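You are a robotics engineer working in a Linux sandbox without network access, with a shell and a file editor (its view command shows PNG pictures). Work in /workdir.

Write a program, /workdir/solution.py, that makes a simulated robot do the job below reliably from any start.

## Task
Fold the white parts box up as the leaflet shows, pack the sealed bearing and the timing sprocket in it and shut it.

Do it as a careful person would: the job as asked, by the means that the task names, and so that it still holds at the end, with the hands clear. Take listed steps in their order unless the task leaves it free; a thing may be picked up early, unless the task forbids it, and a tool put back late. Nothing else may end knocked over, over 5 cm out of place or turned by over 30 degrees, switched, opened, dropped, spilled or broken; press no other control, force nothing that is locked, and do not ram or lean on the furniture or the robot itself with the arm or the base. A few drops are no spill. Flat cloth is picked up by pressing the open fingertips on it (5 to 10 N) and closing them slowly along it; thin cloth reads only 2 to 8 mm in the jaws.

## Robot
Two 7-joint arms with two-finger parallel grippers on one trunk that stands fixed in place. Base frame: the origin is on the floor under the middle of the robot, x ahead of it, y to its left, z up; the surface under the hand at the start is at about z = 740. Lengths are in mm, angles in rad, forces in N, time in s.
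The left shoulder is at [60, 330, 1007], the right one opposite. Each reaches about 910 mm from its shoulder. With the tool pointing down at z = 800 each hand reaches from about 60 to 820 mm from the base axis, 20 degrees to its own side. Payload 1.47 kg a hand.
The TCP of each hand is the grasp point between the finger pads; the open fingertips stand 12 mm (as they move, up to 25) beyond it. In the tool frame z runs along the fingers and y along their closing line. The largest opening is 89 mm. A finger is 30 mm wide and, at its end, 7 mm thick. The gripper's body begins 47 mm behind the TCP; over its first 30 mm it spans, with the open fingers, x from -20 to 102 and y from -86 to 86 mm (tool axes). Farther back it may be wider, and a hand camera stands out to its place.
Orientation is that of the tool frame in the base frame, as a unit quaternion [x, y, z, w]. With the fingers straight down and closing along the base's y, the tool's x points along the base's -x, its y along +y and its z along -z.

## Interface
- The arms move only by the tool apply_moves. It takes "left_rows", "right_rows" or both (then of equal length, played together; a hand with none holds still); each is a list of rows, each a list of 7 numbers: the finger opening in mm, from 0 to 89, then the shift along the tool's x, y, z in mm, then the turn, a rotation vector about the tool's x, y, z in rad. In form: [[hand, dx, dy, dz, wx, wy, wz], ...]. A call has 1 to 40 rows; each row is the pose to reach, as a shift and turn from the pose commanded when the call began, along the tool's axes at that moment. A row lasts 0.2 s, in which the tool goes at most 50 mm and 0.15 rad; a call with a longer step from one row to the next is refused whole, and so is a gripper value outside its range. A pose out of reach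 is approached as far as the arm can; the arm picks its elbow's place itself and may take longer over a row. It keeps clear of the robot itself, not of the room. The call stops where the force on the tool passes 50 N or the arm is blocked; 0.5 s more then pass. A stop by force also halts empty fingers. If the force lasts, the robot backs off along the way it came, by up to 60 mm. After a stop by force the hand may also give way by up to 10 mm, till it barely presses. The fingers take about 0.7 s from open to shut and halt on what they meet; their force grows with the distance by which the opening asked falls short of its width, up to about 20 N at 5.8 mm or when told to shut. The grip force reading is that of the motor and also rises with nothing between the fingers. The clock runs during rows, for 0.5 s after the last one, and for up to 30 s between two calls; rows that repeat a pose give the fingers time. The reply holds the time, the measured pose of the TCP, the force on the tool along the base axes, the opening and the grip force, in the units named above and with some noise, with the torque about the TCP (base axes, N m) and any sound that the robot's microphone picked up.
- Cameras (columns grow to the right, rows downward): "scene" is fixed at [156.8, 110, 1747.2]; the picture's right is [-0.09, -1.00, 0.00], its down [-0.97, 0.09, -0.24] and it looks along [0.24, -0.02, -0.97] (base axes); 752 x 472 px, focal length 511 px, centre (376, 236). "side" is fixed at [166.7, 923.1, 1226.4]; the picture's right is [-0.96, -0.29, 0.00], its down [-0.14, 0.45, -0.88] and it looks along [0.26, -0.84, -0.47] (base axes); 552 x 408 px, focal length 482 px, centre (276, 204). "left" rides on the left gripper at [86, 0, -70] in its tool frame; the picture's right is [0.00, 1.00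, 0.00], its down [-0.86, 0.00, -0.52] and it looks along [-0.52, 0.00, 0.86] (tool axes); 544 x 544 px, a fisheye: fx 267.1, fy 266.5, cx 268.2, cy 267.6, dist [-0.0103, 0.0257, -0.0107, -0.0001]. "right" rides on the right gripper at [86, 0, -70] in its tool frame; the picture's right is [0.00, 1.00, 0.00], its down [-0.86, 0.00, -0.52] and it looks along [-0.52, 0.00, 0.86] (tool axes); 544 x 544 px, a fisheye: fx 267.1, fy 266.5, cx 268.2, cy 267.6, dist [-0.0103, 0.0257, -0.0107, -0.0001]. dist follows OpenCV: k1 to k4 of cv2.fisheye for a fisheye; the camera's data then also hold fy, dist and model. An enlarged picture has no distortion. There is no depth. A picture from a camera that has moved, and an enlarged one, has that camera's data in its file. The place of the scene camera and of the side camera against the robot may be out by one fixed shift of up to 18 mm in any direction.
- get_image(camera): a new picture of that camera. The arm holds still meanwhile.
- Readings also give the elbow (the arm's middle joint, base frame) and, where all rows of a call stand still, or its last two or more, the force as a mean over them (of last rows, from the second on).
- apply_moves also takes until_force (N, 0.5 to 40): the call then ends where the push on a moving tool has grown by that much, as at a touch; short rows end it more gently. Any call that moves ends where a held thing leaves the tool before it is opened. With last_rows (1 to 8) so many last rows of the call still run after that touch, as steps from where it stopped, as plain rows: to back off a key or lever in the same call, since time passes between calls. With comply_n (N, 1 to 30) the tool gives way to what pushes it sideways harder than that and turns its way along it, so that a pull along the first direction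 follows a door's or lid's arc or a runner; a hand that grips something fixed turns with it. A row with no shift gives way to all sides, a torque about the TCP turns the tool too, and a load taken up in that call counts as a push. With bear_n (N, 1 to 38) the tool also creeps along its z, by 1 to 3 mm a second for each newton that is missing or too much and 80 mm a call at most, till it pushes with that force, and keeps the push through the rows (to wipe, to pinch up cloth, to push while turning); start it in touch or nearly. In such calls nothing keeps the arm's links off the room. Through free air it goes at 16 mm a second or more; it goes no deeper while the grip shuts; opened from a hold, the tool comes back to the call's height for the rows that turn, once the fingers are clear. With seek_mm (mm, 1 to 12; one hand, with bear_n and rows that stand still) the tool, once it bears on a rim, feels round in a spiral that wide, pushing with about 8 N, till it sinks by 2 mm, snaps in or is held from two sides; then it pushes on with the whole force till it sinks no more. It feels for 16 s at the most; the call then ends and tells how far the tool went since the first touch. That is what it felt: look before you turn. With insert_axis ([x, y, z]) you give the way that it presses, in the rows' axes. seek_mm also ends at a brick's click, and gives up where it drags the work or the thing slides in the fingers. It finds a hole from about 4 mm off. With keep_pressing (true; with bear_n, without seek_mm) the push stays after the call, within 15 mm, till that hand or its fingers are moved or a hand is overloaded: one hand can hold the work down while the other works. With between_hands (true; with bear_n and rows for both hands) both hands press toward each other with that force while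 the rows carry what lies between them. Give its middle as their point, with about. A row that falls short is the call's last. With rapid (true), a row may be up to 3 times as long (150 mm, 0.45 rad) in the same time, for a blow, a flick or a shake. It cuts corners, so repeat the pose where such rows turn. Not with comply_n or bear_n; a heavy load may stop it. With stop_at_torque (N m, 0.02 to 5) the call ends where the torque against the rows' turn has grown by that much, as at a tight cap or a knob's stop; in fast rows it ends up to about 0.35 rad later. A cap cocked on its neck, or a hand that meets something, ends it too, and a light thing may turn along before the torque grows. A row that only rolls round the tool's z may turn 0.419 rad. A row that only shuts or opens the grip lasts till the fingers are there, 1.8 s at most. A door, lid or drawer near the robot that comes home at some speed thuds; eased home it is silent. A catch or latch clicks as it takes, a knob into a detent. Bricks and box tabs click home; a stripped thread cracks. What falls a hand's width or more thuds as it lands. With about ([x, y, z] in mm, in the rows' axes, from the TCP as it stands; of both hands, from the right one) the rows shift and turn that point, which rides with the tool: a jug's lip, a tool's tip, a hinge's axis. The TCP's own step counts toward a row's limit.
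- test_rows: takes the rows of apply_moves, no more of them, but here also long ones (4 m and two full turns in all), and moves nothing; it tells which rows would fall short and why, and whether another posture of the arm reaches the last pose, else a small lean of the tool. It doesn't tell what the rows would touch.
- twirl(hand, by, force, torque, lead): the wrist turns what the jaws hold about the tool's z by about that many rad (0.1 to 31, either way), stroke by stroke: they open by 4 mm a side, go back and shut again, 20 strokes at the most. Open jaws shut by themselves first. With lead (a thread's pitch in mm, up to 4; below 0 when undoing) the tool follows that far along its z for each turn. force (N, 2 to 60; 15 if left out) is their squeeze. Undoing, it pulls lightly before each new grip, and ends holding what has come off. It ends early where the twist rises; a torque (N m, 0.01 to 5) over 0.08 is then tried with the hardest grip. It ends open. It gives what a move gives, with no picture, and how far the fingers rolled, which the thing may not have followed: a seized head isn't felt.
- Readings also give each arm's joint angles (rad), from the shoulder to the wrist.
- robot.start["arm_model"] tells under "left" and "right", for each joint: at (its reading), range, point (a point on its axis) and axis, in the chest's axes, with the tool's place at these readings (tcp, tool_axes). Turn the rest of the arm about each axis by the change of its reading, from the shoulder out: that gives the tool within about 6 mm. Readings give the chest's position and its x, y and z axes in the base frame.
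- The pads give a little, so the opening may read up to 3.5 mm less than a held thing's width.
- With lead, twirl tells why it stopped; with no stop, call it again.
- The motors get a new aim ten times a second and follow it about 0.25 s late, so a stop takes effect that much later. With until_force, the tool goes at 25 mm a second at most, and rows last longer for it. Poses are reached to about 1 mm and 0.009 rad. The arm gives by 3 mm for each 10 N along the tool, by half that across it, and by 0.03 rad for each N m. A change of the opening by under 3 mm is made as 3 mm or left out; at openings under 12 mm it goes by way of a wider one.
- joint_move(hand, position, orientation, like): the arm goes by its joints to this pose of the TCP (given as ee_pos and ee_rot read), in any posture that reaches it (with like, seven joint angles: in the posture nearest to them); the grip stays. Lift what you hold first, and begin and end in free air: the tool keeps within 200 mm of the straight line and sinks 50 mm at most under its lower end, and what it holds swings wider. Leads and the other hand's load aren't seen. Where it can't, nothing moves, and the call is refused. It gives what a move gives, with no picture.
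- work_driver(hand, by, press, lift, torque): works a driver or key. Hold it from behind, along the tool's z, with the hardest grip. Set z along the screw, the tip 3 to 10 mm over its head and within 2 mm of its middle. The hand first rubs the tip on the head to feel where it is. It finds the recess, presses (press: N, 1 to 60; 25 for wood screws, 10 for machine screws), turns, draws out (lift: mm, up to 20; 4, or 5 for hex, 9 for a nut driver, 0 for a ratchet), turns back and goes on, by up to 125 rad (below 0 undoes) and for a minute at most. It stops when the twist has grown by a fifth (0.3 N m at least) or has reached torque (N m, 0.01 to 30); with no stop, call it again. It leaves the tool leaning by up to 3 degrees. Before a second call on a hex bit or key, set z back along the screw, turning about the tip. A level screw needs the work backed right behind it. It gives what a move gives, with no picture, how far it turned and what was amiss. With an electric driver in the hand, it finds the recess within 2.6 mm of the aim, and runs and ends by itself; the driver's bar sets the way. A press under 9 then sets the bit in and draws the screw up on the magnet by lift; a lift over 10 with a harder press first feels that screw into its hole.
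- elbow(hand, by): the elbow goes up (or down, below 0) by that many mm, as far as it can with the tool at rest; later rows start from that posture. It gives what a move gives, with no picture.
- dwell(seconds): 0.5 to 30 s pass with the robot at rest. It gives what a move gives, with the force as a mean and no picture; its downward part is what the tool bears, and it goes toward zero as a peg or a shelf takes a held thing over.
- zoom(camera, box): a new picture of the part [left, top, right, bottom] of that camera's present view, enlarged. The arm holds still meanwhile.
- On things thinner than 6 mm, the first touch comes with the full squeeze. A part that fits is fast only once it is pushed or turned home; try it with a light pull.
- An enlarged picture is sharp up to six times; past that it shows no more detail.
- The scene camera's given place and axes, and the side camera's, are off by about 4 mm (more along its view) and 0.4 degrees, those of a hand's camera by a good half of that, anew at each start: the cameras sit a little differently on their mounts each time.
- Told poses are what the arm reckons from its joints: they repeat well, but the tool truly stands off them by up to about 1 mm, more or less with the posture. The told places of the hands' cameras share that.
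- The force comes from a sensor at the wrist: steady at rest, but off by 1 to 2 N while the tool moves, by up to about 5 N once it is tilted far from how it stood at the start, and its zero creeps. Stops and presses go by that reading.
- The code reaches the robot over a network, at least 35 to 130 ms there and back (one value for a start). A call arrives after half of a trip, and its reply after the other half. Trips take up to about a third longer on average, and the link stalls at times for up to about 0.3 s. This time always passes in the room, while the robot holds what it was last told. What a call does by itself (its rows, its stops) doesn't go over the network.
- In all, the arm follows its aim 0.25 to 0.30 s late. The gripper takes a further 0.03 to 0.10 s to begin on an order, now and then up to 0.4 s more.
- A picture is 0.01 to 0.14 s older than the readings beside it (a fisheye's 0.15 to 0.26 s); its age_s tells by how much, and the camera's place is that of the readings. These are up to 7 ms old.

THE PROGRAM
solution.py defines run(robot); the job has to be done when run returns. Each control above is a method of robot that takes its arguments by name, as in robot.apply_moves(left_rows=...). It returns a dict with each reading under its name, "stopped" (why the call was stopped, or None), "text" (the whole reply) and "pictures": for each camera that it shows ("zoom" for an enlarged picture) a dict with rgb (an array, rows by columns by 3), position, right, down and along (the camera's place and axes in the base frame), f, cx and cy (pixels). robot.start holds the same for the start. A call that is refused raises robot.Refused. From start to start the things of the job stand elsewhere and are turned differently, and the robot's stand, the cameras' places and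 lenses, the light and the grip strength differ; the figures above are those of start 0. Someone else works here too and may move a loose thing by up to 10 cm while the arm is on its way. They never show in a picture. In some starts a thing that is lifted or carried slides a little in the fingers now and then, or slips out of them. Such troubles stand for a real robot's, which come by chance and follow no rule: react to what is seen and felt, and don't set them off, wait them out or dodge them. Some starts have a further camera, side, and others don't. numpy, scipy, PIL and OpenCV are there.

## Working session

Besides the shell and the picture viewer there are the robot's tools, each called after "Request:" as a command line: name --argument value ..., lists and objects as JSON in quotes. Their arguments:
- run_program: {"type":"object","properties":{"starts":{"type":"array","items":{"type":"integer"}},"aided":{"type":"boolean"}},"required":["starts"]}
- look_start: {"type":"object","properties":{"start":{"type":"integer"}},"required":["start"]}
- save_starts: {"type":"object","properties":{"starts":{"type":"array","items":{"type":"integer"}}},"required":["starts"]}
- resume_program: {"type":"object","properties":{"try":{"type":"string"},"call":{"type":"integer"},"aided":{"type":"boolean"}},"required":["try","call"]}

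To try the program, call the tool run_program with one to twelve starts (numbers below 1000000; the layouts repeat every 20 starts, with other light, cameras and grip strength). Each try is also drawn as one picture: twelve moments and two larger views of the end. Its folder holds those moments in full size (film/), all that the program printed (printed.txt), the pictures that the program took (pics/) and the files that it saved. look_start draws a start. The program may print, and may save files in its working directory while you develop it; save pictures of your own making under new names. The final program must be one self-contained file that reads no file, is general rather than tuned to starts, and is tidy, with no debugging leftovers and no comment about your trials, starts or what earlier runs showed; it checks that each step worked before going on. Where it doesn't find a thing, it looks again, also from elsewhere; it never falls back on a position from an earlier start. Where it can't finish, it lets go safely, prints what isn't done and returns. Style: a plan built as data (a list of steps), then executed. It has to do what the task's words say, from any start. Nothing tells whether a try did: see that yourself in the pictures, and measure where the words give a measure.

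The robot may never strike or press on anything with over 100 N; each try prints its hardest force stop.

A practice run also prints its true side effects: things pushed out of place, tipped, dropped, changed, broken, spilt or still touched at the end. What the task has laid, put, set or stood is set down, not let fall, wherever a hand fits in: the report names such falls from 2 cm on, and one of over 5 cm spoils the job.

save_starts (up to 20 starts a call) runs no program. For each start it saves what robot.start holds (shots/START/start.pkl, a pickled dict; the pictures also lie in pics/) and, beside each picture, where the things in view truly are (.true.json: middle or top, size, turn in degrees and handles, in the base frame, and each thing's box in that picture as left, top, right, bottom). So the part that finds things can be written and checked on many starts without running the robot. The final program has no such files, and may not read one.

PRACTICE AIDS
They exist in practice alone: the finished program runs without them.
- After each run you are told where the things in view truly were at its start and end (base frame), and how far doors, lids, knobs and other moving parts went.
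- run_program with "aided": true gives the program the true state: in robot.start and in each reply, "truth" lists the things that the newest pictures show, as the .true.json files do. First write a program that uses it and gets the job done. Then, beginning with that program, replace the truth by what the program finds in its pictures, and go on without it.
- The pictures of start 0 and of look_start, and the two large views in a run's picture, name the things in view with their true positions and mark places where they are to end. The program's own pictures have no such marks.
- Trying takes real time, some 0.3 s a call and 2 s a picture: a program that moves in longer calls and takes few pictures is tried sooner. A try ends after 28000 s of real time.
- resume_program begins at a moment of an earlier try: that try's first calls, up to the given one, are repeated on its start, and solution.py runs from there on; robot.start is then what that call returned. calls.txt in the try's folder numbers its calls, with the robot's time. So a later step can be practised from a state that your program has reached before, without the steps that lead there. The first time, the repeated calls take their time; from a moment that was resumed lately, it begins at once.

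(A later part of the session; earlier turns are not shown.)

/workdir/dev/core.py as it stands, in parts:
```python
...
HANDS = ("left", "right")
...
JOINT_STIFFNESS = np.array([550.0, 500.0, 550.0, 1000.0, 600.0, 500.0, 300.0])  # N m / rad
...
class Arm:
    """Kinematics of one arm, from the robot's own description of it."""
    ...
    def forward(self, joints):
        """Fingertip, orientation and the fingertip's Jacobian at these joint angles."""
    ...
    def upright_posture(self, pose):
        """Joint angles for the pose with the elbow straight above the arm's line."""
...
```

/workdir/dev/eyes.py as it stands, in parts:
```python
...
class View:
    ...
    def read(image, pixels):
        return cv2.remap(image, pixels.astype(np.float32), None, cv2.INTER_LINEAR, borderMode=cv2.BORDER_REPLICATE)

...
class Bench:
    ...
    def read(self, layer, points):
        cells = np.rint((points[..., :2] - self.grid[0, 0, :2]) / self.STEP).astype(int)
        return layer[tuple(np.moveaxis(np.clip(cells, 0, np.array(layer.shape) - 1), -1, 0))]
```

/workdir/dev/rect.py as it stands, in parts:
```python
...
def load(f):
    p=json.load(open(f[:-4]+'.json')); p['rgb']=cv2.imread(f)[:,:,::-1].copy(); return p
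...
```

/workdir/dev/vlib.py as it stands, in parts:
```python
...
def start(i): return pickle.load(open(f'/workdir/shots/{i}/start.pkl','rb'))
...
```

Request:
run_program --starts '[5,14,2,13,3,4]' --aided true

```text
start 5: the program ran to its end; ended at 1058 s after 648 calls; force stops 0; side effects: none; picture: runs/053_start5/film.png
truly, at the start (base frame, mm): white parts box middle [463.0, 173.0, 741.0], turned -4.0 degrees; sealed bearing middle [432.0, -228.0, 749.0], turned -127.0 degrees; white parts box inside top [464.0, 175.0, 743.0], turned -4.0 degrees; timing sprocket middle [561.0, -124.0, 750.0], turned -180.0 degrees; white parts box inner wall middle [451.0, -1.0, 741.0], turned to 0.0 degrees (shut 90.0, open 0.0); white parts box wall top middle [453.0, 27.0, 741.0], turned to -0.0 degrees (shut 90.0, open 0.0); white parts box back wall middle [472.0, 290.0, 741.0], turned to -0.0 degrees (shut 90.0, open 0.0); white parts box front wall middle [455.0, 56.0, 741.0], turned to -0.0 degrees (shut 90.0, open 0.0); white parts box left back ear middle [360.0, 298.0, 741.0], turned to 0.0 degrees (shut 90.0, open 0.0); white parts box left side middle [352.0, 181.0, 741.0], turned to 0.0 degrees (shut 90.0, open 0.0); white parts box right front ear middle [567.0, 48.0, 741.0], turned to -0.0 degrees (shut 90.0, open 0.0); white parts box left front ear middle [343.0, 64.0, 741.0], turned to -0.0 degrees (shut 90.0, open 0.0); white parts box right back ear middle [584.0, 281.0, 741.0], turned to 0.0 degrees (shut 90.0, open 0.0); white parts box right side middle [575.0, 165.0, 741.0], turned to 0.0 degrees (shut 90.0, open 0.0); white parts box lid middle [480.0, 402.0, 741.0], turned to 0.0 degrees (shut 90.0, open 0.0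); white parts box left lid wing middle [379.0, 412.0, 741.0], turned to 0.0 degrees (shut 90.0, open 0.0)
truly, at the end (base frame, mm): white parts box middle [443.0, -2.0, 741.0], turned 1.0 degrees; white parts box inside top [443.0, 0.0, 743.0], turned 1.0 degrees; white parts box wall top middle [444.0, -90.0, 793.0], turned to 88.3 degrees (shut 90.0, open 0.0); white parts box front wall middle [444.0, -94.0, 767.0], turned to 89.4 degrees (shut 90.0, open 0.0); white parts box inner wall middle [444.0, -87.0, 768.0], turned to 90.9 degrees (shut 90.0, open 0.0); white parts box lid flap middle [444.0, -82.0, 768.0], turned to 86.3 degrees (shut 90.0, open 0.0); white parts box lid middle [443.0, 5.0, 791.0], turned to 93.4 degrees (shut 90.0, open 0.0); white parts box left lid wing middle [363.0, 1.0, 771.0], turned to 97.1 degrees (shut 90.0, open 0.0); white parts box left side middle [356.0, -3.0, 767.0], turned to 89.4 degrees (shut 90.0, open 0.0); white parts box right lid wing middle [522.0, 3.0, 771.0], turned to 97.4 degrees (shut 90.0, open 0.0); white parts box right side middle [530.0, -1.0, 767.0], turned to 89.4 degrees (shut 90.0, open 0.0); white parts box back wall middle [442.0, 91.0, 767.0], turned to 87.6 degrees (shut 90.0, open 0.0)
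truly, parts that move: white parts box inner wall turns from 90 (shut) to 0 (open) degrees: 0 at the start, 0 to 110.6 on the way, 90.9 at the end; white parts box wall top turns from 90 (shut) to 0 (open) degrees: -0 at the start, -0.1 to 98.2 on the way, 88.3 at the end; white parts box back wall turns from 90 (shut) to 0 (open) degrees: -0 at the start, -1.9 to 89.7 on the way, 87.6 at the end; white parts box front wall turns from 90 (shut) to 0 (open) degrees: -0 at the start, -0 to 90.7 on the way, 89.4 at the end; white parts box left back ear turns from 90 (shut) to 0 (open) degrees: 0 at the start, -26.5 to 172 on the way, 89.6 at the end; white parts box left side turns from 90 (shut) to 0 (open) degrees: 0 at the start, 0 to 145.7 on the way, 89.4 at the end; white parts box right front ear turns from 90 (shut) to 0 (open) degrees: -0 at the start, -22.7 to 171 on the way, 89.6 at the end; white parts box left front ear turns from 90 (shut) to 0 (open) degrees: -0 at the start, -26.5 to 170.5 on the way, 89.6 at the end
TROUBLE slide the blank to a free place : a move was cut short (out of reach)
The box is folded, packed and shut.

start 14: the program ran to its end; ended at 668 s after 440 calls; force stops 0; side effects: none; picture: runs/053_start14/film.png
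truly, at the start (base frame, mm): white parts box middle [386.0, 69.0, 741.0], turned 8.0 degrees; sealed bearing middle [290.0, -230.0, 749.0], turned -171.0 degrees; white parts box inside top [386.0, 71.0, 743.0], turned 8.0 degrees; timing sprocket middle [499.0, -281.0, 750.0], turned 106.0 degrees; leaflet middle [644.0, 175.0, 873.0], turned -91.0 degrees; white parts box right side middle [497.0, 85.0, 741.0], turned to 0.0 degrees (shut 90.0, open 0.0); white parts box right back ear middle [481.0, 201.0, 741.0], turned to 0.0 degrees (shut 90.0, open 0.0); white parts box back wall middle [370.0, 186.0, 741.0], turned to -0.0 degrees (shut 90.0, open 0.0); white parts box right front ear middle [513.0, -31.0, 741.0], turned to -0.0 degrees (shut 90.0, open 0.0); white parts box front wall middle [402.0, -47.0, 741.0], turned to -0.0 degrees (shut 90.0, open 0.0); white parts box left side middle [275.0, 54.0, 741.0], turned to 0.0 degrees (shut 90.0, open 0.0); white parts box wall top middle [406.0, -75.0, 741.0], turned to -0.0 degrees (shut 90.0, open 0.0); white parts box left back ear middle [259.0, 170.0, 741.0], turned to 0.0 degrees (shut 90.0, open 0.0); white parts box right lid wing middle [455.0, 314.0, 741.0], turned to 0.0 degrees (shut 90.0, open 0.0); white parts box lid middle [354.0, 297.0, 741.0], turned to 0.0 degrees (shut 90.0, open 0.0); white parts box inner wall middle [410.0, -103.0, 741.0], turned to 0.0 degrees (shut 90.0, open 0.0)
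truly, at the end (base frame, mm): white parts box middle [353.0, 14.0, 742.0], turned 0.0 degrees; sealed bearing middle [295.0, -284.0, 749.0], turned -171.0 degrees; white parts box inside top [353.0, 15.0, 743.0], turned 0.0 degrees; timing sprocket middle [499.0, -281.0, 750.0], turned 106.0 degrees; white parts box wall top middle [353.0, -75.0, 793.0], turned to 86.5 degrees (shut 90.0, open 0.0); white parts box front wall middle [353.0, -78.0, 767.0], turned to 89.4 degrees (shut 90.0, open 0.0); white parts box inner wall middle [353.0, -71.0, 768.0], turned to 92.7 degrees (shut 90.0, open 0.0); white parts box left front ear middle [296.0, -75.0, 767.0], turned to 89.6 degrees (shut 90.0, open 0.0); white parts box right front ear middle [411.0, -74.0, 767.0], turned to 89.6 degrees (shut 90.0, open 0.0); white parts box lid flap middle [351.0, 350.0, 742.0], turned to 0.0 degrees (shut 90.0, open 0.0); white parts box lid middle [352.0, 243.0, 741.0], turned to -0.0 degrees (shut 90.0, open 0.0); white parts box left side middle [266.0, 13.0, 767.0], turned to 89.3 degrees (shut 90.0, open 0.0); white parts box left lid wing middle [250.0, 246.0, 742.0], turned to 0.0 degrees (shut 90.0, open 0.0); white parts box right side middle [440.0, 14.0, 767.0], turned to 89.2 degrees (shut 90.0, open 0.0); white parts box right lid wing middle [454.0, 247.0, 742.0], turned to 0.1 degrees (shut 90.0, open 0.0); white parts box back wall middle [352.0, 131.0, 742.0], turned to 0.0 degrees (shut 90.0, open 0.0)
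truly, parts that move: white parts box right side turns from 90 (shut) to 0 (open) degrees: 0 at the start, 0 to 145.1 on the way, 89.2 at the end; white parts box right back ear turns from 90 (shut) to 0 (open) degrees: 0 at the start, -24.8 to 170 on the way, 89.1 at the end; white parts box back wall turns from 90 (shut) to 0 (open) degrees: -0 at the start, -1.8 to 0.8 on the way, 0 at the end; white parts box right front ear turns from 90 (shut) to 0 (open) degrees: -0 at the start, -24.8 to 171.6 on the way, 89.6 at the end; white parts box front wall turns from 90 (shut) to 0 (open) degrees: -0 at the start, -0 to 90.7 on the way, 89.4 at the end; white parts box left side turns from 90 (shut) to 0 (open) degrees: 0 at the start, 0 to 145.6 on the way, 89.3 at the end; white parts box wall top turns from 90 (shut) to 0 (open) degrees: -0 at the start, -0 to 98.2 on the way, 86.5 at the end; white parts box left back ear turns from 90 (shut) to 0 (open) degrees: 0 at the start, -26.2 to 171 on the way, 89.1 at the end
TROUBLE fold the near wing : a move was cut short (out of reach)
TROUBLE fold the near wing : a move was cut short (out of reach)
TROUBLE fold the near wing : a move was cut short (out of reach)
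TROUBLE fold the near wing : a move was cut short (out of reach)
Could not fold the near wing: it did not hold after 4 attempts.
Not done: fold the near wing; fold the far wing; fold the flap; raise the back wall and the lid; pack the bearing; pack the sprocket; shut the lid

start 2: the program ran to its end; ended at 668 s after 421 calls; force stops 0; side effects: none; picture: runs/053_start2/film.png
truly, at the start (base frame, mm): white parts box middle [522.0, -58.0, 741.0], turned 9.0 degrees; sealed bearing middle [656.0, -306.0, 749.0], turned 4.0 degrees; white parts box inside top [522.0, -56.0, 743.0], turned 9.0 degrees; timing sprocket middle [668.0, -232.0, 750.0], turned -91.0 degrees; white parts box back wall middle [503.0, 58.0, 741.0], turned to -0.0 degrees (shut 90.0, open 0.0); white parts box lid middle [485.0, 169.0, 741.0], turned to 0.0 degrees (shut 90.0, open 0.0); white parts box right back ear middle [614.0, 76.0, 741.0], turned to 0.0 degrees (shut 90.0, open 0.0); white parts box right lid wing middle [585.0, 188.0, 741.0], turned to 0.0 degrees (shut 90.0, open 0.0); white parts box left back ear middle [393.0, 40.0, 741.0], turned to 0.0 degrees (shut 90.0, open 0.0); white parts box left lid wing middle [384.0, 156.0, 741.0], turned to 0.0 degrees (shut 90.0, open 0.0); white parts box right side middle [633.0, -40.0, 741.0], turned to 0.0 degrees (shut 90.0, open 0.0); white parts box left side middle [411.0, -76.0, 741.0], turned to 0.0 degrees (shut 90.0, open 0.0); white parts box lid flap middle [468.0, 275.0, 741.0], turned to 0.0 degrees (shut 90.0, open 0.0); white parts box front wall middle [541.0, -173.0, 741.0], turned to -0.0 degrees (shut 90.0, open 0.0); white parts box left front ear middle [430.0, -192.0,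 741.0], turned to -0.0 degrees (shut 90.0, open 0.0); white parts box right front ear middle [651.0, -156.0, 741.0], turned to -0.0 degrees (shut 90.0, open 0.0)
truly, at the end (base frame, mm): white parts box middle [510.0, 0.0, 742.0], turned 1.0 degrees; sealed bearing middle [656.0, -306.0, 749.0], turned 4.0 degrees; white parts box inside top [510.0, 1.0, 743.0], turned 1.0 degrees; timing sprocket middle [556.0, -327.0, 750.0], turned -91.0 degrees; white parts box wall top middle [512.0, -89.0, 793.0], turned to 90.1 degrees (shut 90.0, open 0.0); white parts box left front ear middle [454.0, -90.0, 767.0], turned to 89.6 degrees (shut 90.0, open 0.0); white parts box front wall middle [512.0, -92.0, 767.0], turned to 89.4 degrees (shut 90.0, open 0.0); white parts box inner wall middle [512.0, -85.0, 767.0], turned to 89.1 degrees (shut 90.0, open 0.0); white parts box left side middle [423.0, -2.0, 767.0], turned to 89.2 degrees (shut 90.0, open 0.0); white parts box lid flap middle [505.0, 336.0, 742.0], turned to 0.0 degrees (shut 90.0, open 0.0); white parts box left lid wing middle [405.0, 231.0, 742.0], turned to 0.1 degrees (shut 90.0, open 0.0); white parts box right front ear middle [569.0, -88.0, 767.0], turned to 89.6 degrees (shut 90.0, open 0.0); white parts box lid middle [507.0, 229.0, 741.0], turned to 0.0 degrees (shut 90.0, open 0.0); white parts box right side middle [597.0, 1.0, 767.0], turned to 89.2 degrees (shut 90.0, open 0.0); white parts box left back ear middle [451.0, 87.0, 767.0], turned to 90.0 degrees (shut 90.0, open 0.0); white parts box right lid wing middle [609.0, 234.0, 742.0], turned to 0.1 degrees (shut 90.0, open 0.0)
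truly, parts that move: white parts box back wall turns from 90 (shut) to 0 (open) degrees: -0 at the start, -1.9 to 1.2 on the way, -0 at the end; white parts box lid turns from 90 (shut) to 0 (open) degrees: 0 at the start, -0.8 to 0.1 on the way, 0 at the end; white parts box right back ear turns from 90 (shut) to 0 (open) degrees: 0 at the start, -20 to 170.4 on the way, 89.2 at the end; white parts box right lid wing turns from 90 (shut) to 0 (open) degrees: 0 at the start, 0 to 0.1 on the way, 0.1 at the end; white parts box left back ear turns from 90 (shut) to 0 (open) degrees: 0 at the start, -27.3 to 172 on the way, 90 at the end; white parts box left lid wing turns from 90 (shut) to 0 (open) degrees: 0 at the start, 0 to 0.1 on the way, 0.1 at the end; white parts box right side turns from 90 (shut) to 0 (open) degrees: 0 at the start, 0 to 143.4 on the way, 89.2 at the end; white parts box left side turns from 90 (shut) to 0 (open) degrees: 0 at the start, 0 to 145.9 on the way, 89.2 at the end
TROUBLE fold the near wing : a move was cut short (stopped in row 8 (right hand): the arm was blocked; the commanded pose is now the measured one)
TROUBLE fold the near wing : a move was cut short (stopped in row 8 (right hand): the arm was blocked; the commanded pose is now the measured one)
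TROUBLE fold the near wing : a move was cut short (stopped in row 8 (right hand): the arm was blocked; the commanded pose is now the measured one)
TROUBLE fold the near wing : a move was cut short (stopped in row 8 (right hand): the arm was blocked; the commanded pose is now the measured one)
Could not fold the near wing: it did not hold after 4 attempts.
Not done: fold the near wing; fold the far wing; fold the flap; raise the back wall and the lid; pack the bearing; pack the sprocket; shut the lid

start 13: the program ran to its end; ended at 727 s after 446 calls; force stops 0; side effects: none; picture: runs/053_start13/film.png
truly, at the start (base frame, mm): white parts box middle [535.0, 61.0, 741.0], turned -21.0 degrees; sealed bearing middle [541.0, -216.0, 749.0], turned -160.0 degrees; white parts box inside top [536.0, 63.0, 743.0], turned -21.0 degrees; timing sprocket middle [730.0, -181.0, 750.0], turned -112.0 degrees; white parts box left back ear middle [471.0, 210.0, 741.0], turned to 0.0 degrees (shut 90.0, open 0.0); white parts box left side middle [430.0, 101.0, 741.0], turned to 0.0 degrees (shut 90.0, open 0.0); white parts box back wall middle [576.0, 171.0, 741.0], turned to -0.0 degrees (shut 90.0, open 0.0); white parts box left lid wing middle [522.0, 315.0, 741.0], turned to 0.0 degrees (shut 90.0, open 0.0); white parts box inner wall middle [473.0, -102.0, 741.0], turned to 0.0 degrees (shut 90.0, open 0.0); white parts box left front ear middle [389.0, -9.0, 741.0], turned to -0.0 degrees (shut 90.0, open 0.0); white parts box wall top middle [483.0, -76.0, 741.0], turned to -0.0 degrees (shut 90.0, open 0.0); white parts box front wall middle [494.0, -49.0, 741.0], turned to -0.0 degrees (shut 90.0, open 0.0); white parts box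 lid middle [616.0, 276.0, 741.0], turned to 0.0 degrees (shut 90.0, open 0.0); white parts box right front ear middle [598.0, -88.0, 741.0], turned to -0.0 degrees (shut 90.0, open 0.0); white parts box right back ear middle [681.0, 131.0, 741.0], turned to 0.0 degrees (shut 90.0, open 0.0); white parts box right side middle [640.0, 22.0, 741.0], turned to 0.0 degrees (shut 90.0, open 0.0)
truly, at the end (base frame, mm): white parts box middle [511.0, 5.0, 742.0], turned -1.0 degrees; sealed bearing middle [584.0, -267.0, 749.0], turned -159.0 degrees; white parts box inside top [511.0, 7.0, 743.0], turned -1.0 degrees; timing sprocket middle [730.0, -181.0, 750.0], turned -112.0 degrees; white parts box wall top middle [508.0, -83.0, 793.0], turned to 89.3 degrees (shut 90.0, open 0.0); white parts box left front ear middle [451.0, -82.0, 767.0], turned to 89.6 degrees (shut 90.0, open 0.0); white parts box front wall middle [508.0, -87.0, 767.0], turned to 89.4 degrees (shut 90.0, open 0.0); white parts box inner wall middle [508.0, -80.0, 767.0], turned to 89.8 degrees (shut 90.0, open 0.0); white parts box left side middle [424.0, 7.0, 767.0], turned to 89.2 degrees (shut 90.0, open 0.0); white parts box left lid wing middle [415.0, 240.0, 742.0], turned to 0.0 degrees (shut 90.0, open 0.0); white parts box right front ear middle [566.0, -85.0, 767.0], turned to 89.6 degrees (shut 90.0, open 0.0); white parts box lid flap middle [519.0, 342.0, 742.0], turned to 0.0 degrees (shut 90.0, open 0.0); white parts box lid middle [517.0, 234.0, 741.0], turned to 0.0 degrees (shut 90.0, open 0.0); white parts box right side middle [597.0, 3.0, 767.0], turned to 89.2 degrees (shut 90.0, open 0.0); white parts box left back ear middle [455.0, 95.0, 767.0], turned to 88.9 degrees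 (shut 90.0, open 0.0); white parts box right lid wing middle [619.0, 235.0, 742.0], turned to 0.1 degrees (shut 90.0, open 0.0)
truly, parts that move: white parts box left back ear turns from 90 (shut) to 0 (open) degrees: 0 at the start, -25 to 170.3 on the way, 88.9 at the end; white parts box left side turns from 90 (shut) to 0 (open) degrees: 0 at the start, 0 to 145.2 on the way, 89.2 at the end; white parts box back wall turns from 90 (shut) to 0 (open) degrees: -0 at the start, -2 to 0.9 on the way, -0 at the end; white parts box left lid wing turns from 90 (shut) to 0 (open) degrees: 0 at the start, 0 to 0 on the way, 0 at the end; white parts box inner wall turns from 90 (shut) to 0 (open) degrees: 0 at the start, 0 to 108.8 on the way, 89.8 at the end; white parts box left front ear turns from 90 (shut) to 0 (open) degrees: -0 at the start, -25.1 to 170.4 on the way, 89.6 at the end; white parts box wall top turns from 90 (shut) to 0 (open) degrees: -0 at the start, -0 to 98 on the way, 89.3 at the end; white parts box front wall turns from 90 (shut) to 0 (open) degrees: -0 at the start, -0 to 90.7 on the way, 89.4 at the end
TROUBLE fold the near wing : a move was cut short (stopped in row 9 (right hand): the arm was blocked; the commanded pose is now the measured one)
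TROUBLE fold the near wing : a move was cut short (stopped in row 9 (right hand): the arm was blocked; the commanded pose is now the measured one)
TROUBLE fold the near wing : a move was cut short (stopped in row 9 (right hand): the arm was blocked; the commanded pose is now the measured one)
TROUBLE fold the near wing : a move was cut short (stopped in row 9 (right hand): the arm was blocked; the commanded pose is now the measured one)
Could not fold the near wing: it did not hold after 4 attempts.
Not done: fold the near wing; fold the far wing; fold the flap; raise the back wall and the lid; pack the bearing; pack the sprocket; shut the lid

start 3: the program ran to its end; ended at 1014 s after 596 calls; force stops 0; side effects: none; picture: runs/053_start3/film.png
truly, at the start (base frame, mm): white parts box middle [470.0, 31.0, 741.0], turned 22.0 degrees; sealed bearing middle [275.0, -210.0, 749.0], turned 142.0 degrees; white parts box inside top [469.0, 33.0, 743.0], turned 22.0 degrees; timing sprocket middle [545.0, -210.0, 750.0], turned -62.0 degrees; white parts box left front ear middle [410.0, -120.0, 741.0], turned to -0.0 degrees (shut 90.0, open 0.0); white parts box left back ear middle [322.0, 97.0, 741.0], turned to 0.0 degrees (shut 90.0, open 0.0); white parts box back wall middle [426.0, 140.0, 741.0], turned to -0.0 degrees (shut 90.0, open 0.0); white parts box inner wall middle [535.0, -131.0, 741.0], turned to 0.0 degrees (shut 90.0, open 0.0); white parts box left side middle [366.0, -11.0, 741.0], turned to 0.0 degrees (shut 90.0, open 0.0); white parts box wall top middle [525.0, -104.0, 741.0], turned to -0.0 degrees (shut 90.0, open 0.0); white parts box front wall middle [514.0, -78.0, 741.0], turned to -0.0 degrees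 (shut 90.0, open 0.0); white parts box left lid wing middle [288.0, 209.0, 741.0], turned to 0.0 degrees (shut 90.0, open 0.0); white parts box lid middle [384.0, 244.0, 741.0], turned to 0.0 degrees (shut 90.0, open 0.0); white parts box right back ear middle [530.0, 181.0, 741.0], turned to 0.0 degrees (shut 90.0, open 0.0); white parts box right side middle [574.0, 73.0, 741.0], turned to 0.0 degrees (shut 90.0, open 0.0); white parts box right lid wing middle [477.0, 285.0, 741.0], turned to 0.0 degrees (shut 90.0, open 0.0)
truly, at the end (base frame, mm): white parts box middle [442.0, -1.0, 741.0], turned 3.0 degrees; white parts box inside top [442.0, 0.0, 743.0], turned 3.0 degrees; white parts box wall top middle [447.0, -90.0, 793.0], turned to 88.3 degrees (shut 90.0, open 0.0); white parts box front wall middle [448.0, -93.0, 767.0], turned to 89.4 degrees (shut 90.0, open 0.0); white parts box inner wall middle [447.0, -86.0, 768.0], turned to 90.9 degrees (shut 90.0, open 0.0); white parts box lid flap middle [447.0, -81.0, 767.0], turned to 86.0 degrees (shut 90.0, open 0.0); white parts box lid middle [442.0, 6.0, 790.0], turned to 93.7 degrees (shut 90.0, open 0.0); white parts box left lid wing middle [363.0, -2.0, 771.0], turned to 97.7 degrees (shut 90.0, open 0.0); white parts box left side middle [355.0, -7.0, 767.0], turned to 89.5 degrees (shut 90.0, open 0.0); white parts box right front ear middle [505.0, -86.0, 767.0], turned to 89.6 degrees (shut 90.0, open 0.0); white parts box right lid wing middle [521.0, 8.0, 771.0], turned to 97.8 degrees (shut 90.0, open 0.0); white parts box right side middle [529.0, 4.0, 767.0], turned to 89.5 degrees (shut 90.0, open 0.0); white parts box back wall middle [436.0, 91.0, 767.0], turned to 87.7 degrees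 (shut 90.0, open 0.0)
truly, parts that move: white parts box left front ear turns from 90 (shut) to 0 (open) degrees: -0 at the start, -27.9 to 171.4 on the way, 89.6 at the end; white parts box left back ear turns from 90 (shut) to 0 (open) degrees: 0 at the start, -27.9 to 170 on the way, 89.5 at the end; white parts box back wall turns from 90 (shut) to 0 (open) degrees: -0 at the start, -0.1 to 90.2 on the way, 87.7 at the end; white parts box inner wall turns from 90 (shut) to 0 (open) degrees: 0 at the start, 0 to 110.5 on the way, 90.9 at the end; white parts box left side turns from 90 (shut) to 0 (open) degrees: 0 at the start, 0 to 146.5 on the way, 89.5 at the end; white parts box wall top turns from 90 (shut) to 0 (open) degrees: -0 at the start, -0 to 98.3 on the way, 88.3 at the end; white parts box front wall turns from 90 (shut) to 0 (open) degrees: -0 at the start, -0 to 90.7 on the way, 89.4 at the end; white parts box left lid wing turns from 90 (shut) to 0 (open) degrees: 0 at the start, 0 to 172 on the way, 97.7 at the end
The box is folded, packed and shut.

start 4: the program ran to its end; ended at 1043 s after 622 calls; force stops 1, the hardest at 60 N; side effects: none; picture: runs/053_start4/film.png
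truly, at the start (base frame, mm): white parts box middle [394.0, 109.0, 741.0], turned -4.0 degrees; sealed bearing middle [436.0, -235.0, 749.0], turned -146.0 degrees; white parts box inside top [395.0, 111.0, 743.0], turned -4.0 degrees; timing sprocket middle [522.0, -245.0, 750.0], turned 61.0 degrees; white parts box right back ear middle [513.0, 219.0, 741.0], turned to 0.0 degrees (shut 90.0, open 0.0); white parts box right side middle [506.0, 102.0, 741.0], turned to 0.0 degrees (shut 90.0, open 0.0); white parts box back wall middle [402.0, 226.0, 741.0], turned to -0.0 degrees (shut 90.0, open 0.0); white parts box right lid wing middle [511.0, 335.0, 741.0], turned to 0.0 degrees (shut 90.0, open 0.0); white parts box lid middle [409.0, 338.0, 741.0], turned to 0.0 degrees (shut 90.0, open 0.0); leaflet middle [789.0, 228.0, 873.0], turned -78.0 degrees; white parts box right front ear middle [499.0, -15.0, 741.0], turned to -0.0 degrees (shut 90.0, open 0.0); white parts box left back ear middle [290.0, 232.0, 741.0], turned to 0.0 degrees (shut 90.0, open 0.0); white parts box front wall middle [387.0, -8.0, 741.0], turned to -0.0 degrees (shut 90.0, open 0.0); white parts box left side middle [283.0, 116.0, 741.0], turned to -0.0 degrees (shut 90.0, open 0.0); white parts box wall top middle [386.0, -37.0, 741.0], turned to -0.0 degrees (shut 90.0, open 0.0); white parts box left lid wing middle [307.0, 347.0, 741.0], turned to 0.0 degrees (shut 90.0, open 0.0)
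truly, at the end (base frame, mm): white parts box inside top [433.0, 2.0, 743.0], turned 3.0 degrees; white parts box wall top middle [438.0, -88.0, 793.0], turned to 88.5 degrees (shut 90.0, open 0.0); white parts box front wall middle [438.0, -91.0, 767.0], turned to 89.4 degrees (shut 90.0, open 0.0); white parts box lid flap middle [437.0, -80.0, 769.0], turned to 86.5 degrees (shut 90.0, open 0.0); white parts box inner wall middle [438.0, -84.0, 768.0], turned to 90.7 degrees (shut 90.0, open 0.0); white parts box lid middle [433.0, 7.0, 791.0], turned to 93.3 degrees (shut 90.0, open 0.0); white parts box left lid wing middle [353.0, 0.0, 771.0], turned to 95.0 degrees (shut 90.0, open 0.0); white parts box left side middle [346.0, -4.0, 767.0], turned to 89.4 degrees (shut 90.0, open 0.0); white parts box right front ear middle [495.0, -85.0, 767.0], turned to 89.6 degrees (shut 90.0, open 0.0); white parts box right lid wing middle [512.0, 8.0, 771.0], turned to 97.9 degrees (shut 90.0, open 0.0); white parts box right side middle [520.0, 5.0, 767.0], turned to 89.4 degrees (shut 90.0, open 0.0); white parts box back wall middle [428.0, 93.0, 767.0], turned to 87.6 degrees (shut 90.0, open 0.0)
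truly, parts that move: white parts box right back ear turns from 90 (shut) to 0 (open) degrees: 0 at the start, -22.8 to 172 on the way, 89.5 at the end; white parts box right side turns from 90 (shut) to 0 (open) degrees: 0 at the start, 0 to 144.4 on the way, 89.4 at the end; white parts box back wall turns from 90 (shut) to 0 (open) degrees: -0 at the start, -0.2 to 89.6 on the way, 87.6 at the end; white parts box right lid wing turns from 90 (shut) to 0 (open) degrees: 0 at the start, 0 to 172 on the way, 97.9 at the end; white parts box lid turns from 90 (shut) to 0 (open) degrees: 0 at the start, 0 to 93.3 on the way, 93.3 at the end; white parts box right front ear turns from 90 (shut) to 0 (open) degrees: -0 at the start, -22.9 to 169.1 on the way, 89.6 at the end; white parts box left back ear turns from 90 (shut) to 0 (open) degrees: 0 at the start, -27.9 to 168 on the way, 89.5 at the end; white parts box front wall turns from 90 (shut) to 0 (open) degrees: -0 at the start, -0 to 90.7 on the way, 89.4 at the end
TROUBLE fold the near back ear : a move was cut short (stopped in row 4 (left hand): the force on the tool passed its limit at 60 N (the readings are from after the stop); the commanded pose is now th
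The box is folded, packed and shut.
```

View /workdir/runs/053_start4/film.png

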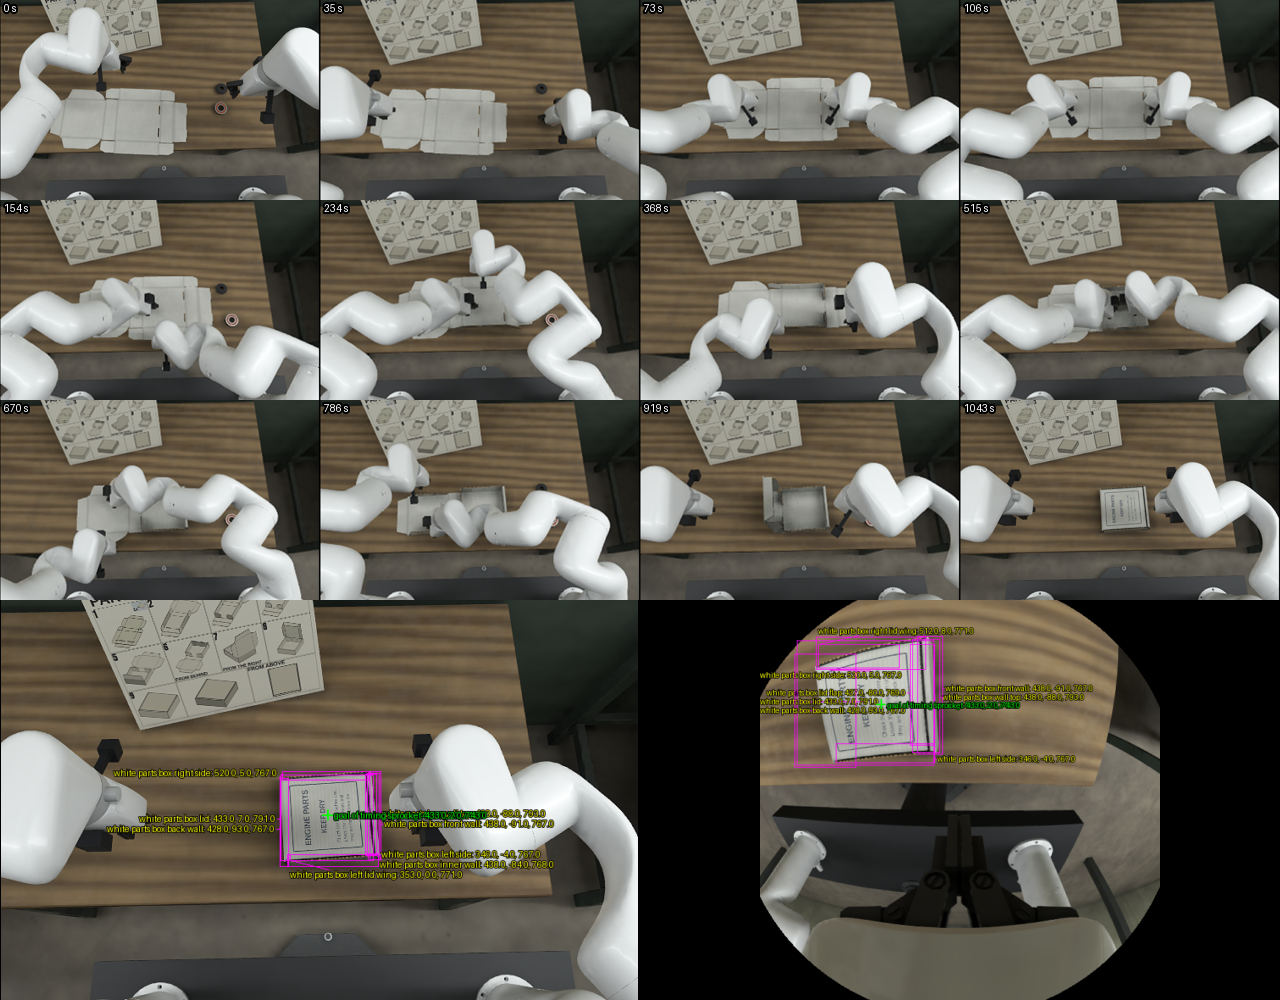

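```bash
cd /workdir/runs; cat > /workdir/dev/lg <<'E'
#!/bin/bash
# lg RUN 'from' 'to'
sed -n "/== $2/,/== $3/p" /workdir/runs/$1/log.txt | sed -E 's/Ef-[=?][0-9]+ Ef\+[=?][0-9]+ Eb-[=?][0-9]+ Eb\+[=?][0-9]+ //; s/S-[=?][0-9]+ S\+[=?][0-9]+ //; s/ +/ /g; s/\[ /[/g' | cut -c1-${4:-170}
E
chmod +x /workdir/dev/lg; /workdir/dev/lg 053_start3 'roll' 'zzz' | awk 'NR>8'
```

```text
 roll | L [-0.5 38.8 7.3] F[3.7 -3.4 20.9] w0 R [0.4 -78.2 21.3] F[-0.4 1.1 3.8] w30 | F=88 T=97 I=49 [-0.5 0.3] 0
 roll | L [-0.5 38.8 7.3] F[3.4 -3.2 21.2] w0 R [0.3 -77.6 19.6] F[-1.1 -0.2 4. ] w30 | F=88 T=97 I=52 [-0.5 0.3] 0
 roll | L [-0.6 38.7 7.6] F[3.2 -3.1 21.4] w0 R [-0.7 -77.3 6.2] F[-0. 1.9 1.6] w33 | F=89 T=97 I=56 [-0.5 0.3] 0
 roll | L [-0.6 39. 7.6] F[3. -2.3 21.6] w0 R [-0.3 -84.5 5.7] F[-0.6 -2.9 2.1] w15 | F=89 T=71 I=103 [-0.3 0.9] 0
 roll | L [-1.2 39.7 7.9] F[1.7 -0.7 23.4] w0 R [-1.4 -84. 7.5] F[-1.6 -2.7 -9.8] w15 | F=89 T=71 I=104 [-1.2 1.3] 1
 roll | L [-1.5 40.5 7.5] F[1. 0.9 24.2] w0 R [0.2 -84.9 6.4] F[0.3 0.2 0.4] w17 | F=90 T=70 I=104 [-1.2 2.1] 0
 roll | L [-1.6 40. 7.5] F[0.9 0.4 24.2] w0 R [-0.4 -84.6 6.6] F[1.3 9.5 0.2] w14 | F=90 T=70 I=110 [-1.2 1.3] 0
 roll | L [-2.9 37.3 7.7] F[-1.7 -3.3 25.5] w0 R [-2. -87.4 6.2] F[1.7 6.9 -9. ] w14 | F=90 T=70 I=110 [-2.5 -1. ] 0
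 roll | L [-2.7 37.3 7.7] F[-1.3 -3.3 25.2] w0 R [-1.7 -89.1 6. ] F[-3.8 -1.9 4.2] w9 | F=90 T=78 I=103 [-2.5 -1. ] 0
 roll | L [-2.7 37.4 7.7] F[-1.3 -2.9 25.3] w0 R [-0.5 -86.8 5.4] F[0.3 -0.2 0.7] w14 | F=90 T=78 I=101 [-2.5 -1. ] 0
 roll | L [-2.7 37.5 7.7] F[-1.3 -3. 25.4] w0 R [-0.8 -86.3 15.2] F[-0.5 -1. 0.1] w14 | F=90 T=78 I=101 [-2.5 -0.8] 0
 roll | L [-2.6 37.6 7.7] F[-1.1 -2.7 25.4] w0 R [-0.4 -89. 14.8] F[-0.2 -2.8 0.1] w9 | F=90 T=78 I=102 [-2.5 -0.8] 0
 roll | L [-2.6 37.7 7.7] F[-0.3 -2.9 24.5] w0 R [-0.3 -88.9 14.6] F[-12.3 -7.2 28.2] w9 | F=90 T=80 I=101 [-2.5 -0.8] 0
 MSG heard: click, click
 above | L [-2.5 37.8 7.7] F[0.7 -2.7 23.2] w0 R [-0.4 -87.9 65.5] F[0. 0. 0.] w0 | F=90 T=80 I=99 [-2.3 -0.6] 0
 pressed | L [-2.5 38.2 7.4] F[0.7 -2.6 23. ] w0 R [-1.9 -88.1 56.2] F[1.4 -0.8 6.8] w0 | F=90 T=80 I=99 [-2.3 -0.6] 0
 pressed | L [-2.5 38.2 7.4] F[0.7 -2.7 23. ] w0 R [-2. -88.1 56. ] F[1.6 0.9 12. ] w0 | F=90 T=80 I=99 [-2.3 -0.6] 0
 pressed | L [-2.5 38.2 7.4] F[0.7 -2.8 23. ] w0 R [-2. -87.8 55.6] F[6.4 1.5 16.1] w0 | F=90 T=86 I=94 [-2.5 -0.6] 0
 pressed | L [-2.6 38.2 7.4] F[0.8 -2.7 22.9] w0 R [-2.2 -87.8 55.2] F[7.1 1.3 22.7] w0 | F=90 T=88 I=91 [-2.5 -0.6] 0
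 true [444.6 3.3 2.9] F=89 T=88 I=91 b[-180.2 -204.5 9. ] s[85.6 -275. 10. ] tilt 0
== fold the near wing t=585 call=358
 confirm 0.86 moved 0.1
 touch [41.5 1.5] [2.4 0. ]
 seat [41.6 0.6] [6. 5.2]
 bite [41.6 0.6] [7.7 0.5]
 seat [41.5 0.4] [5.9 5.8]
 bite [41.5 1.2] [9.5 -0.1]
 prise -2.8 [21.5 38. ] [0.3 -0.3]
 touch [38.5 1. ] [3.7 0.9]
 seat [38.4 0.6] [5.6 5.2]
 bite [37.6 2.6] [8.7 2.6]
 seat [37.9 0.4] [7.6 8.5]
 bite [36.3 4. ] [12.6 4.4]
 prise -8.0 [19.3 36.7] [4.2 -2.1]
 over 173 [-30. 8.3] [3.4 4.1]
 true [443.8 2.4 2.5] F=89 T=88 I=91 W-=98 W+=1 b[-177.8 -204.9 9. ] s[88.5 -273.4 10. ] tilt 0
== fold the far wing t=692 call=414
 confirm 0.88 moved 0.1
 touch [43.1 2.4] [4.1 0.1]
 seat [42.9 0.8] [3.9 1.7]
 bite [42.8 0.8] [6.3 3.1]
 seat [41.8 0.7] [2.4 2.4]
 bite [41.7 0.9] [9.5 4.6]
 prise -2.6 [25.8 32.3] [8.1 1.5]
 over 173 [-31.7 7.5] [1.1 6.4]
 true [443.4 2.1 3.3] F=89 T=88 I=91 W-=98 W+=98 b[-180.4 -202. 9. ] s[84.8 -274.5 10. ] tilt 0
== fold the flap t=763 call=451
 confirm 0.88 moved 0.1
 touch [42.7 1.8] [2.9 -0.1]
 seat [42.9 0.6] [4.7 2.6]
 bite [42.4 0.7] [8.6 2.3]
 seat [42.1 0.7] [4.8 2.3]
 bite [41.9 0.8] [11.4 1.7]
 prise -1.6 [25.9 34.4] [6.6 3.2]
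 over 112 [-11.1 30.8] [3.6 0.2]
 true [443.2 0.3 3.3] F=89 T=88 I=91 W-=98 W+=98 P=58 b[-180.1 -200.2 9. ] s[85.2 -272.7 10. ] tilt 0
== raise the back wall and the lid t=823 call=482
 confirm 0.90 moved 0.0
 pass 1 | L [0.1 123. 48.5] F[0.4 3.4 0.3] w0 R [0.1 -37. 8.3] F[3.4 1.5 19.9] w0 | F=89 T=88 I=91 B=53 L=56 W-?98 W+=98 P?58 [-0.2 -0.1] 0
 rest 1 | L [-0.2 160.6 7. ] F[0.6 0.7 -0.2] w0 R [0.1 -37. 8.3] F[3.3 1.3 20.3] w0 | F=89 T=88 I=91 B=22 L=39 W-?98 W+=98 P?58 [-0.2 -0.1] 0
 pass 2 | L [0.1 96.5 42.4] F[1.4 2. 0.1] w0 R [0. -37.2 8.3] F[2.8 1.1 20.3] w0 | F=89 T=88 I=91 B=89 L=38 W-=98 W+?98 P?58 [-0.2 -0.5] 0
 true [442.2 -0.7 3.3] F=89 T=88 I=91 B?45 L=39 W-=98 W+=98 P=57 b[-179. -199.3 9. ] s[86.2 -271.8 10. ] tilt 0
== pack the bearing t=883 call=512
 seen bearing [277.8 -210.2] [276.3 -210.2] (np.float64(1.9554798603057861), np.float64(0.03140696883201599))
 set 2 [-0.5 0.3 3.8] 51.7
 true [442.2 -0.7 3.3] F=89 T=88 I=91 B?45 L=39 W-=98 W+=98 P=57 b[-36.2 -0.2 12. ] s[86.2 -271.8 10. ] tilt 0
== pack the sprocket t=920 call=537
 seen sprocket [548. -268.] [547.4 -267.8] (np.float64(0.7745859622955322), np.float64(1.5265566588595902e-16))
 set 2 [0.1 -0.3 2. ] 49.3
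 true [442.2 -0.7 3.3] F=89 T=88 I=91 B?45 L=39 W-=98 W+=98 P=57 b[-36.2 -0.2 12. ] s[31.9 0.8 13. ] tilt 0
== shut the lid t=960 call=564
 confirm 0.60 moved 0.1
 over | L [0.1 45.2 79.1] F[-0.5 0.4 1.3] w0 R [-0.1 -97. 37.9] F[-0.3 -1.7 -0.7] w0 | F=90 T=88 I=91 B=90 L=61 W-=98 W+=98 P=57 [0.1 -1. ] 0
 flap | L [0.1 45.4 78.7] F[-0.1 0.4 0. ] w0 R [-0.1 -87.4 102.7] F[-0.6 -0.2 0.1] w0 | F=89 T=88 I=91 B=88 L=72 W-=98 W+=98 P=57 [0.1 -1. ] 0
 aimed | L [-0.1 98.6 38.2] F[-0.1 2.8 -0.5] w0 R [0.3 -78.4 89.2] F[0.2 -4.2 1.6] w0 | F=89 T=88 I=91 B=86 L=76 W-=98 W+=98 P=92 [0.2 -0. ] 0
 in | L [-0.1 98.2 38.4] F[-0.1 2.7 -0.3] w0 R [0.7 -82.8 60.1] F[0.2 -3.7 1. ] w0 | F=89 T=88 I=91 B=87 L=85 W-=98 W+=98 P=93 [0.2 -0. ] 0
 pressed | L [-0.2 97.6 38.3] F[0. 0.2 0. ] w0 R [-0.4 -65.8 53.7] F[0.2 -0.1 0.4] w0 | F=89 T=88 I=91 B=88 L=94 W-=98 W+=98 P=86 [-0.2 -0.7] 0
 true [442.2 -1.4 3.3] F=89 T=88 I=91 B?88 L=94 W-=98 W+=98 P=86 b[-36.2 0.5 12. ] s[31.9 0.6 13. ] tilt 0
END t= 1013.9
```

```bash
cd /workdir/runs; for s in 5 14 2 13 4; do echo "--- $s"; grep -B2 TROUBLE 053_start$s/log.txt | head -4 | cut -c1-230; done; grep -h -c "click" 053_start*/log.txt; grep -h "prise" 053_start*/log.txt | awk '{printf "%s;", $0} END {print ""}' | tr -s ' '
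```

```text
--- 5
  FAIL right [  -0.4 -116.8   86.3] [454.7  56.5 826.3 -34.1  -0.8 -10.1   0. ] [ 0.  -0.3  1.9] [ 0.6  0.3  0.1  2.   0.1  0.7 -1.9]
  FAIL left [ -0.4 219.8 110.4] [478.3 392.2 850.4  25.9   0.5   9.8   0. ] [0.  0.  0.3] [ 0.5  0.  -0.8  2.3  0.2  0.9 -3.1]
TROUBLE slide the blank to a free place : a move was cut short (out of reach)
--- 14
  FAIL left [-146.1  235.3   26. ] [206.7 248.9 766.   -0.3   0.1  -0.    0. ] [-0.4 -0.5  0.2] [ 1.3 -2.  -1.5  3.2 -1.5  2.  -1.8]
  FAIL right [ 58.5 220.7  19.8] [ 411.3  234.3  759.8 -270.    -0.   -24.     0. ] [-1.1  0.4  0.7] [0.6 0.7 0.4 1.8 0.  0.4 2.4]
TROUBLE fold the near wing : a move was cut short (out of reach)
--
--- 2
  MSG stopped in row 8 (right hand): the arm was blocked; the commanded pose is now the measured one
  FAIL right [ 57.8 219.5   9.9] [ 562.1  219.   749.9 -268.5   -1.5  -25.8    0. ] [-0.8 -0.7  2. ] [0.6 1.  0.3 1.3 0.2 0.6 2.1]
TROUBLE fold the near wing : a move was cut short (stopped in row 8 (right hand): the arm was blocked; the commanded pose is now the measured one)
--
--- 13
  MSG stopped in row 9 (right hand): the arm was blocked; the commanded pose is now the measured one
  FAIL right [ 57.2 219.    8.3] [ 570.6  222.   748.3 -270.8   -2.3  -26.     0. ] [-1.3 -0.8  2.7] [0.6 1.  0.3 1.3 0.2 0.6 2.1]
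TROUBLE fold the near wing : a move was cut short (stopped in row 9 (right hand): the arm was blocked; the commanded pose is now the measured one)
--
--- 4
  MSG stopped in row 4 (left hand): the force on the tool passed its limit at 60 N (the readings are from after the stop); the commanded pose is now the measured one
  FAIL left [-101.7  120.8   50.3] [344.7 123.9 790.3   0.9  -1.9   0.2   0. ] [0.3 1.3 3.5] [ 0.4 -0.1  0.2  2.7  0.   0.5 -2.5]
TROUBLE fold the near back ear : a move was cut short (stopped in row 4 (left hand): the force on the tool passed its limit at 60 N (the readings are from after the stop); the commanded pose is now the measured one)
2
2
2
2
2
2
 prise -2.5 [30. 39.8] [5.5 0. ]; prise -3.8 [30.8 36.3] [7.5 1.4]; prise -0.8 [76. 71.3] [4.2 0.8]; prise -2.5 [31.1 40.3] [5.9 0.2]; prise -3.4 [30.7 37.8] [7.6 1.5]; prise -3.1 [73.3 73. ] [3.5 0.9]; prise -2.0 [30.6 40.5] [ 4.5 -1.4]; prise -3.7 [30.7 37.3] [7.5 2.1]; prise -2.8 [73.8 72.7] [3.2 0.7]; prise -4.0 [29.3 41.2] [ 4.4 -1.6]; prise -1.6 [32.6 39.4] [7.7 1.3]; prise -1.9 [75.1 73.5] [4.2 1.4]; prise -2.8 [21.5 38. ] [ 0.3 -0.3]; prise -8.0 [19.3 36.7] [ 4.2 -2.1]; prise -2.6 [25.8 32.3] [8.1 1.5]; prise -1.6 [25.9 34.4] [6.6 3.2]; prise -4.9 [27.5 40.4] [ 5.3 -0.1]; prise -1.5 [32.7 37.8] [7.1 0.9]; prise -1.4 [75.1 71.8] [3.7 1. ]; prise -2.4 [21.6 38. ] [0.1 0.2]; prise -6.7 [19.9 36.9] [ 3.8 -2.3]; prise -2.2 [26.2 32.7] [7.5 1.1]; prise -0.9 [26.7 33.9] [6.6 2.8]; prise -2.4 [30.5 40.5] [ 5.3 -0.8]; prise -3.8 [30.2 38. ] [7.4 1.6]; prise -2.8 [73.1 73. ] [2.8 0.5]; prise -3.0 [21. 38.2] [-0.2 0.2]; prise -7.1 [19.1 37.5] [ 3.6 -2. ]; prise -2.7 [25.6 31.7] [7.6 1.3]; prise -2.9 [24.4 33.8] [7.3 3.7];
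```

```bash
cd /workdir/dev; grep -h "MSG" ../runs/053_start{5,14}/log.txt | cut -c1-220 | sort | uniq -c; cat > /tmp/k.py <<'E'
import sys; sys.path.insert(0,'/workdir/dev')
import pickle, numpy as np
exec(open('/workdir/dev/core.py').read())
np.set_printoptions(precision=2,suppress=True,linewidth=200)
st=pickle.load(open('/workdir/shots/14/start.pkl','rb'))
for h in HANDS: print(h,np.array(st['arm_model'][h]['range']).T)
A={h:Arm(st,h) for h in HANDS}
def show(h,p,f=(0,0,26)):
    q=A[h].upright_posture(np.array(p,float)); J=A[h].forward(q)[2][:3]
    e=J.T@np.array(f)/JOINT_STIFFNESS/1000
    print(h,p,q,'give',J@e,'jerr',e)
show('right',[568,220,749,-270,0,-24,0])
show('right',[520,185,746,-270,10,-10,0])
show('right',[510,200,746,-270,0,-10,0])
show('right',[503,220,749,-270,0,-24,0])
show('right',[530,130,749,-270,0,-24,0])
for y in (249,200,150,120): show('left',[206,y,742,0,0,0,0],(-10,0,0))
show('left',[296,236,742,0,0,0,0],(-10,0,0))
show('left',[478,392,760,26,0,10,0])
E
python3 /tmp/k.py; cat vlib.py
```

```text
      2   MSG heard: click, click
      1   MSG left hand out of reach, approached as far as the arm can: row 1 (row 1: joint 7 at its end (1 is at the shoulder); short by 24.0 mm and 0.0 rad)
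      4   MSG left hand out of reach, approached as far as the arm can: row 4 (row 4: joint 2, 4 at its end (1 is at the shoulder); short by 18.0 mm and 0.0 rad)
      2   MSG stopped in row 4 (right hand): the held thing left the tool; the commanded pose is now the measured one
left [[-3.05 -2.02 -3.05 -0.05 -3.05 -1.66 -3.05]
 [ 3.05  2.06  3.05  3.16  3.05  3.11  3.05]]
right [[-3.05 -2.02 -3.05 -0.05 -3.05 -1.66 -3.05]
 [ 3.05  2.06  3.05  3.16  3.05  3.11  3.05]]
right [568, 220, 749, -270, 0, -24, 0] [0.75 1.01 0.   1.17 0.47 0.72 2.  ] give [11.02 11.49 35.62] jerr [ 0.   -0.04  0.   -0.01  0.   -0.01 -0.  ]
right [520, 185, 746, -270, 10, -10, 0] [0.76 1.03 0.   1.06 0.28 1.08 2.19] give [ 9.16 10.85 29.42] jerr [ 0.   -0.04  0.   -0.01  0.   -0.   -0.  ]
right [510, 200, 746, -270, 0, -10, 0] [0.83 0.91 0.   1.3  0.16 0.81 2.3 ] give [ 9.97 11.64 30.56] jerr [ 0.   -0.04  0.   -0.01  0.   -0.01 -0.  ]
right [503, 220, 749, -270, 0, -24, 0] [0.83 0.84 0.   1.48 0.54 0.56 1.98] give [10.3  11.7  31.89] jerr [ 0.   -0.04  0.   -0.01  0.   -0.01 -0.  ]
right [530, 130, 749, -270, 0, -24, 0] [0.71 0.72 0.   1.69 0.64 0.55 1.76] give [11.    9.71 27.55] jerr [ 0.   -0.03  0.   -0.01  0.   -0.   -0.  ]
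left [206, 249, 742, 0, 0, 0, 0] [ 0.51 -0.75  0.    3.31  0.    0.58 -2.64] give [-4.39  2.05 -2.61] jerr [ 0.  0. -0.  0.  0.  0. -0.]
left [206, 200, 742, 0, 0, 0, 0] [ 0.73 -0.52  0.    3.21  0.    0.45 -2.41] give [-3.6   2.52 -2.28] jerr [ 0.  0.  0.  0.  0.  0. -0.]
left [206, 150, 742, 0, 0, 0, 0] [ 0.89 -0.33  0.    3.08  0.    0.38 -2.25] give [-3.18  2.29 -2.01] jerr [ 0.  0.  0.  0.  0.  0. -0.]
left [206, 120, 742, 0, 0, 0, 0] [ 0.96 -0.23  0.    3.    0.    0.37 -2.18] give [-3.22  1.96 -1.88] jerr [ 0.  0.  0.  0.  0.  0. -0.]
left [296, 236, 742, 0, 0, 0, 0] [ 0.38 -0.24  0.    3.01  0.    0.37 -2.76] give [-5.45  1.45 -3.06] jerr [ 0.    0.    0.    0.01  0.    0.01 -0.  ]
left [478, 392, 760, 26, 0, 10, 0] [-0.21  0.21  0.    2.38  0.3   0.61 -3.15] give [10.14  2.23 11.92] jerr [ 0.   -0.02  0.   -0.01  0.   -0.   -0.  ]
import json,glob,pickle,sys
import numpy as np, cv2
from PIL import Image
np.set_printoptions(precision=2,suppress=True,linewidth=200)
def src(*fs):
    g={}
    exec(''.join(open('/workdir/dev/'+f).read() for f in fs),g); return g
def start(i): return pickle.load(open(f'/workdir/shots/{i}/start.pkl','rb'))
def truth(i):
    T={}
    for f in glob.glob(f'/workdir/shots/{i}/pics/*.true.json'):
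        d=json.load(open(f)); d=d['things'] if isinstance(d,dict) else d
        for t in d: T[t['name'].replace('white parts box','').strip() or 'box']=t
    return T
def project(pic,P):
    d=P-np.array(pic['position']); x=d@pic['right']; y=d@pic['down']; z=d@pic['along']
    r=np.hypot(x,y); t=np.arctan2(r,z); k=pic['dist']
    td=t*(1+k[0]*t**2+k[1]*t**4+k[2]*t**6+k[3]*t**8)/np.maximum(r,1e-9)
    return np.stack([pic['f']*x*td+pic['cx'],pic['fy']*y*td+pic['cy']],-1)
```

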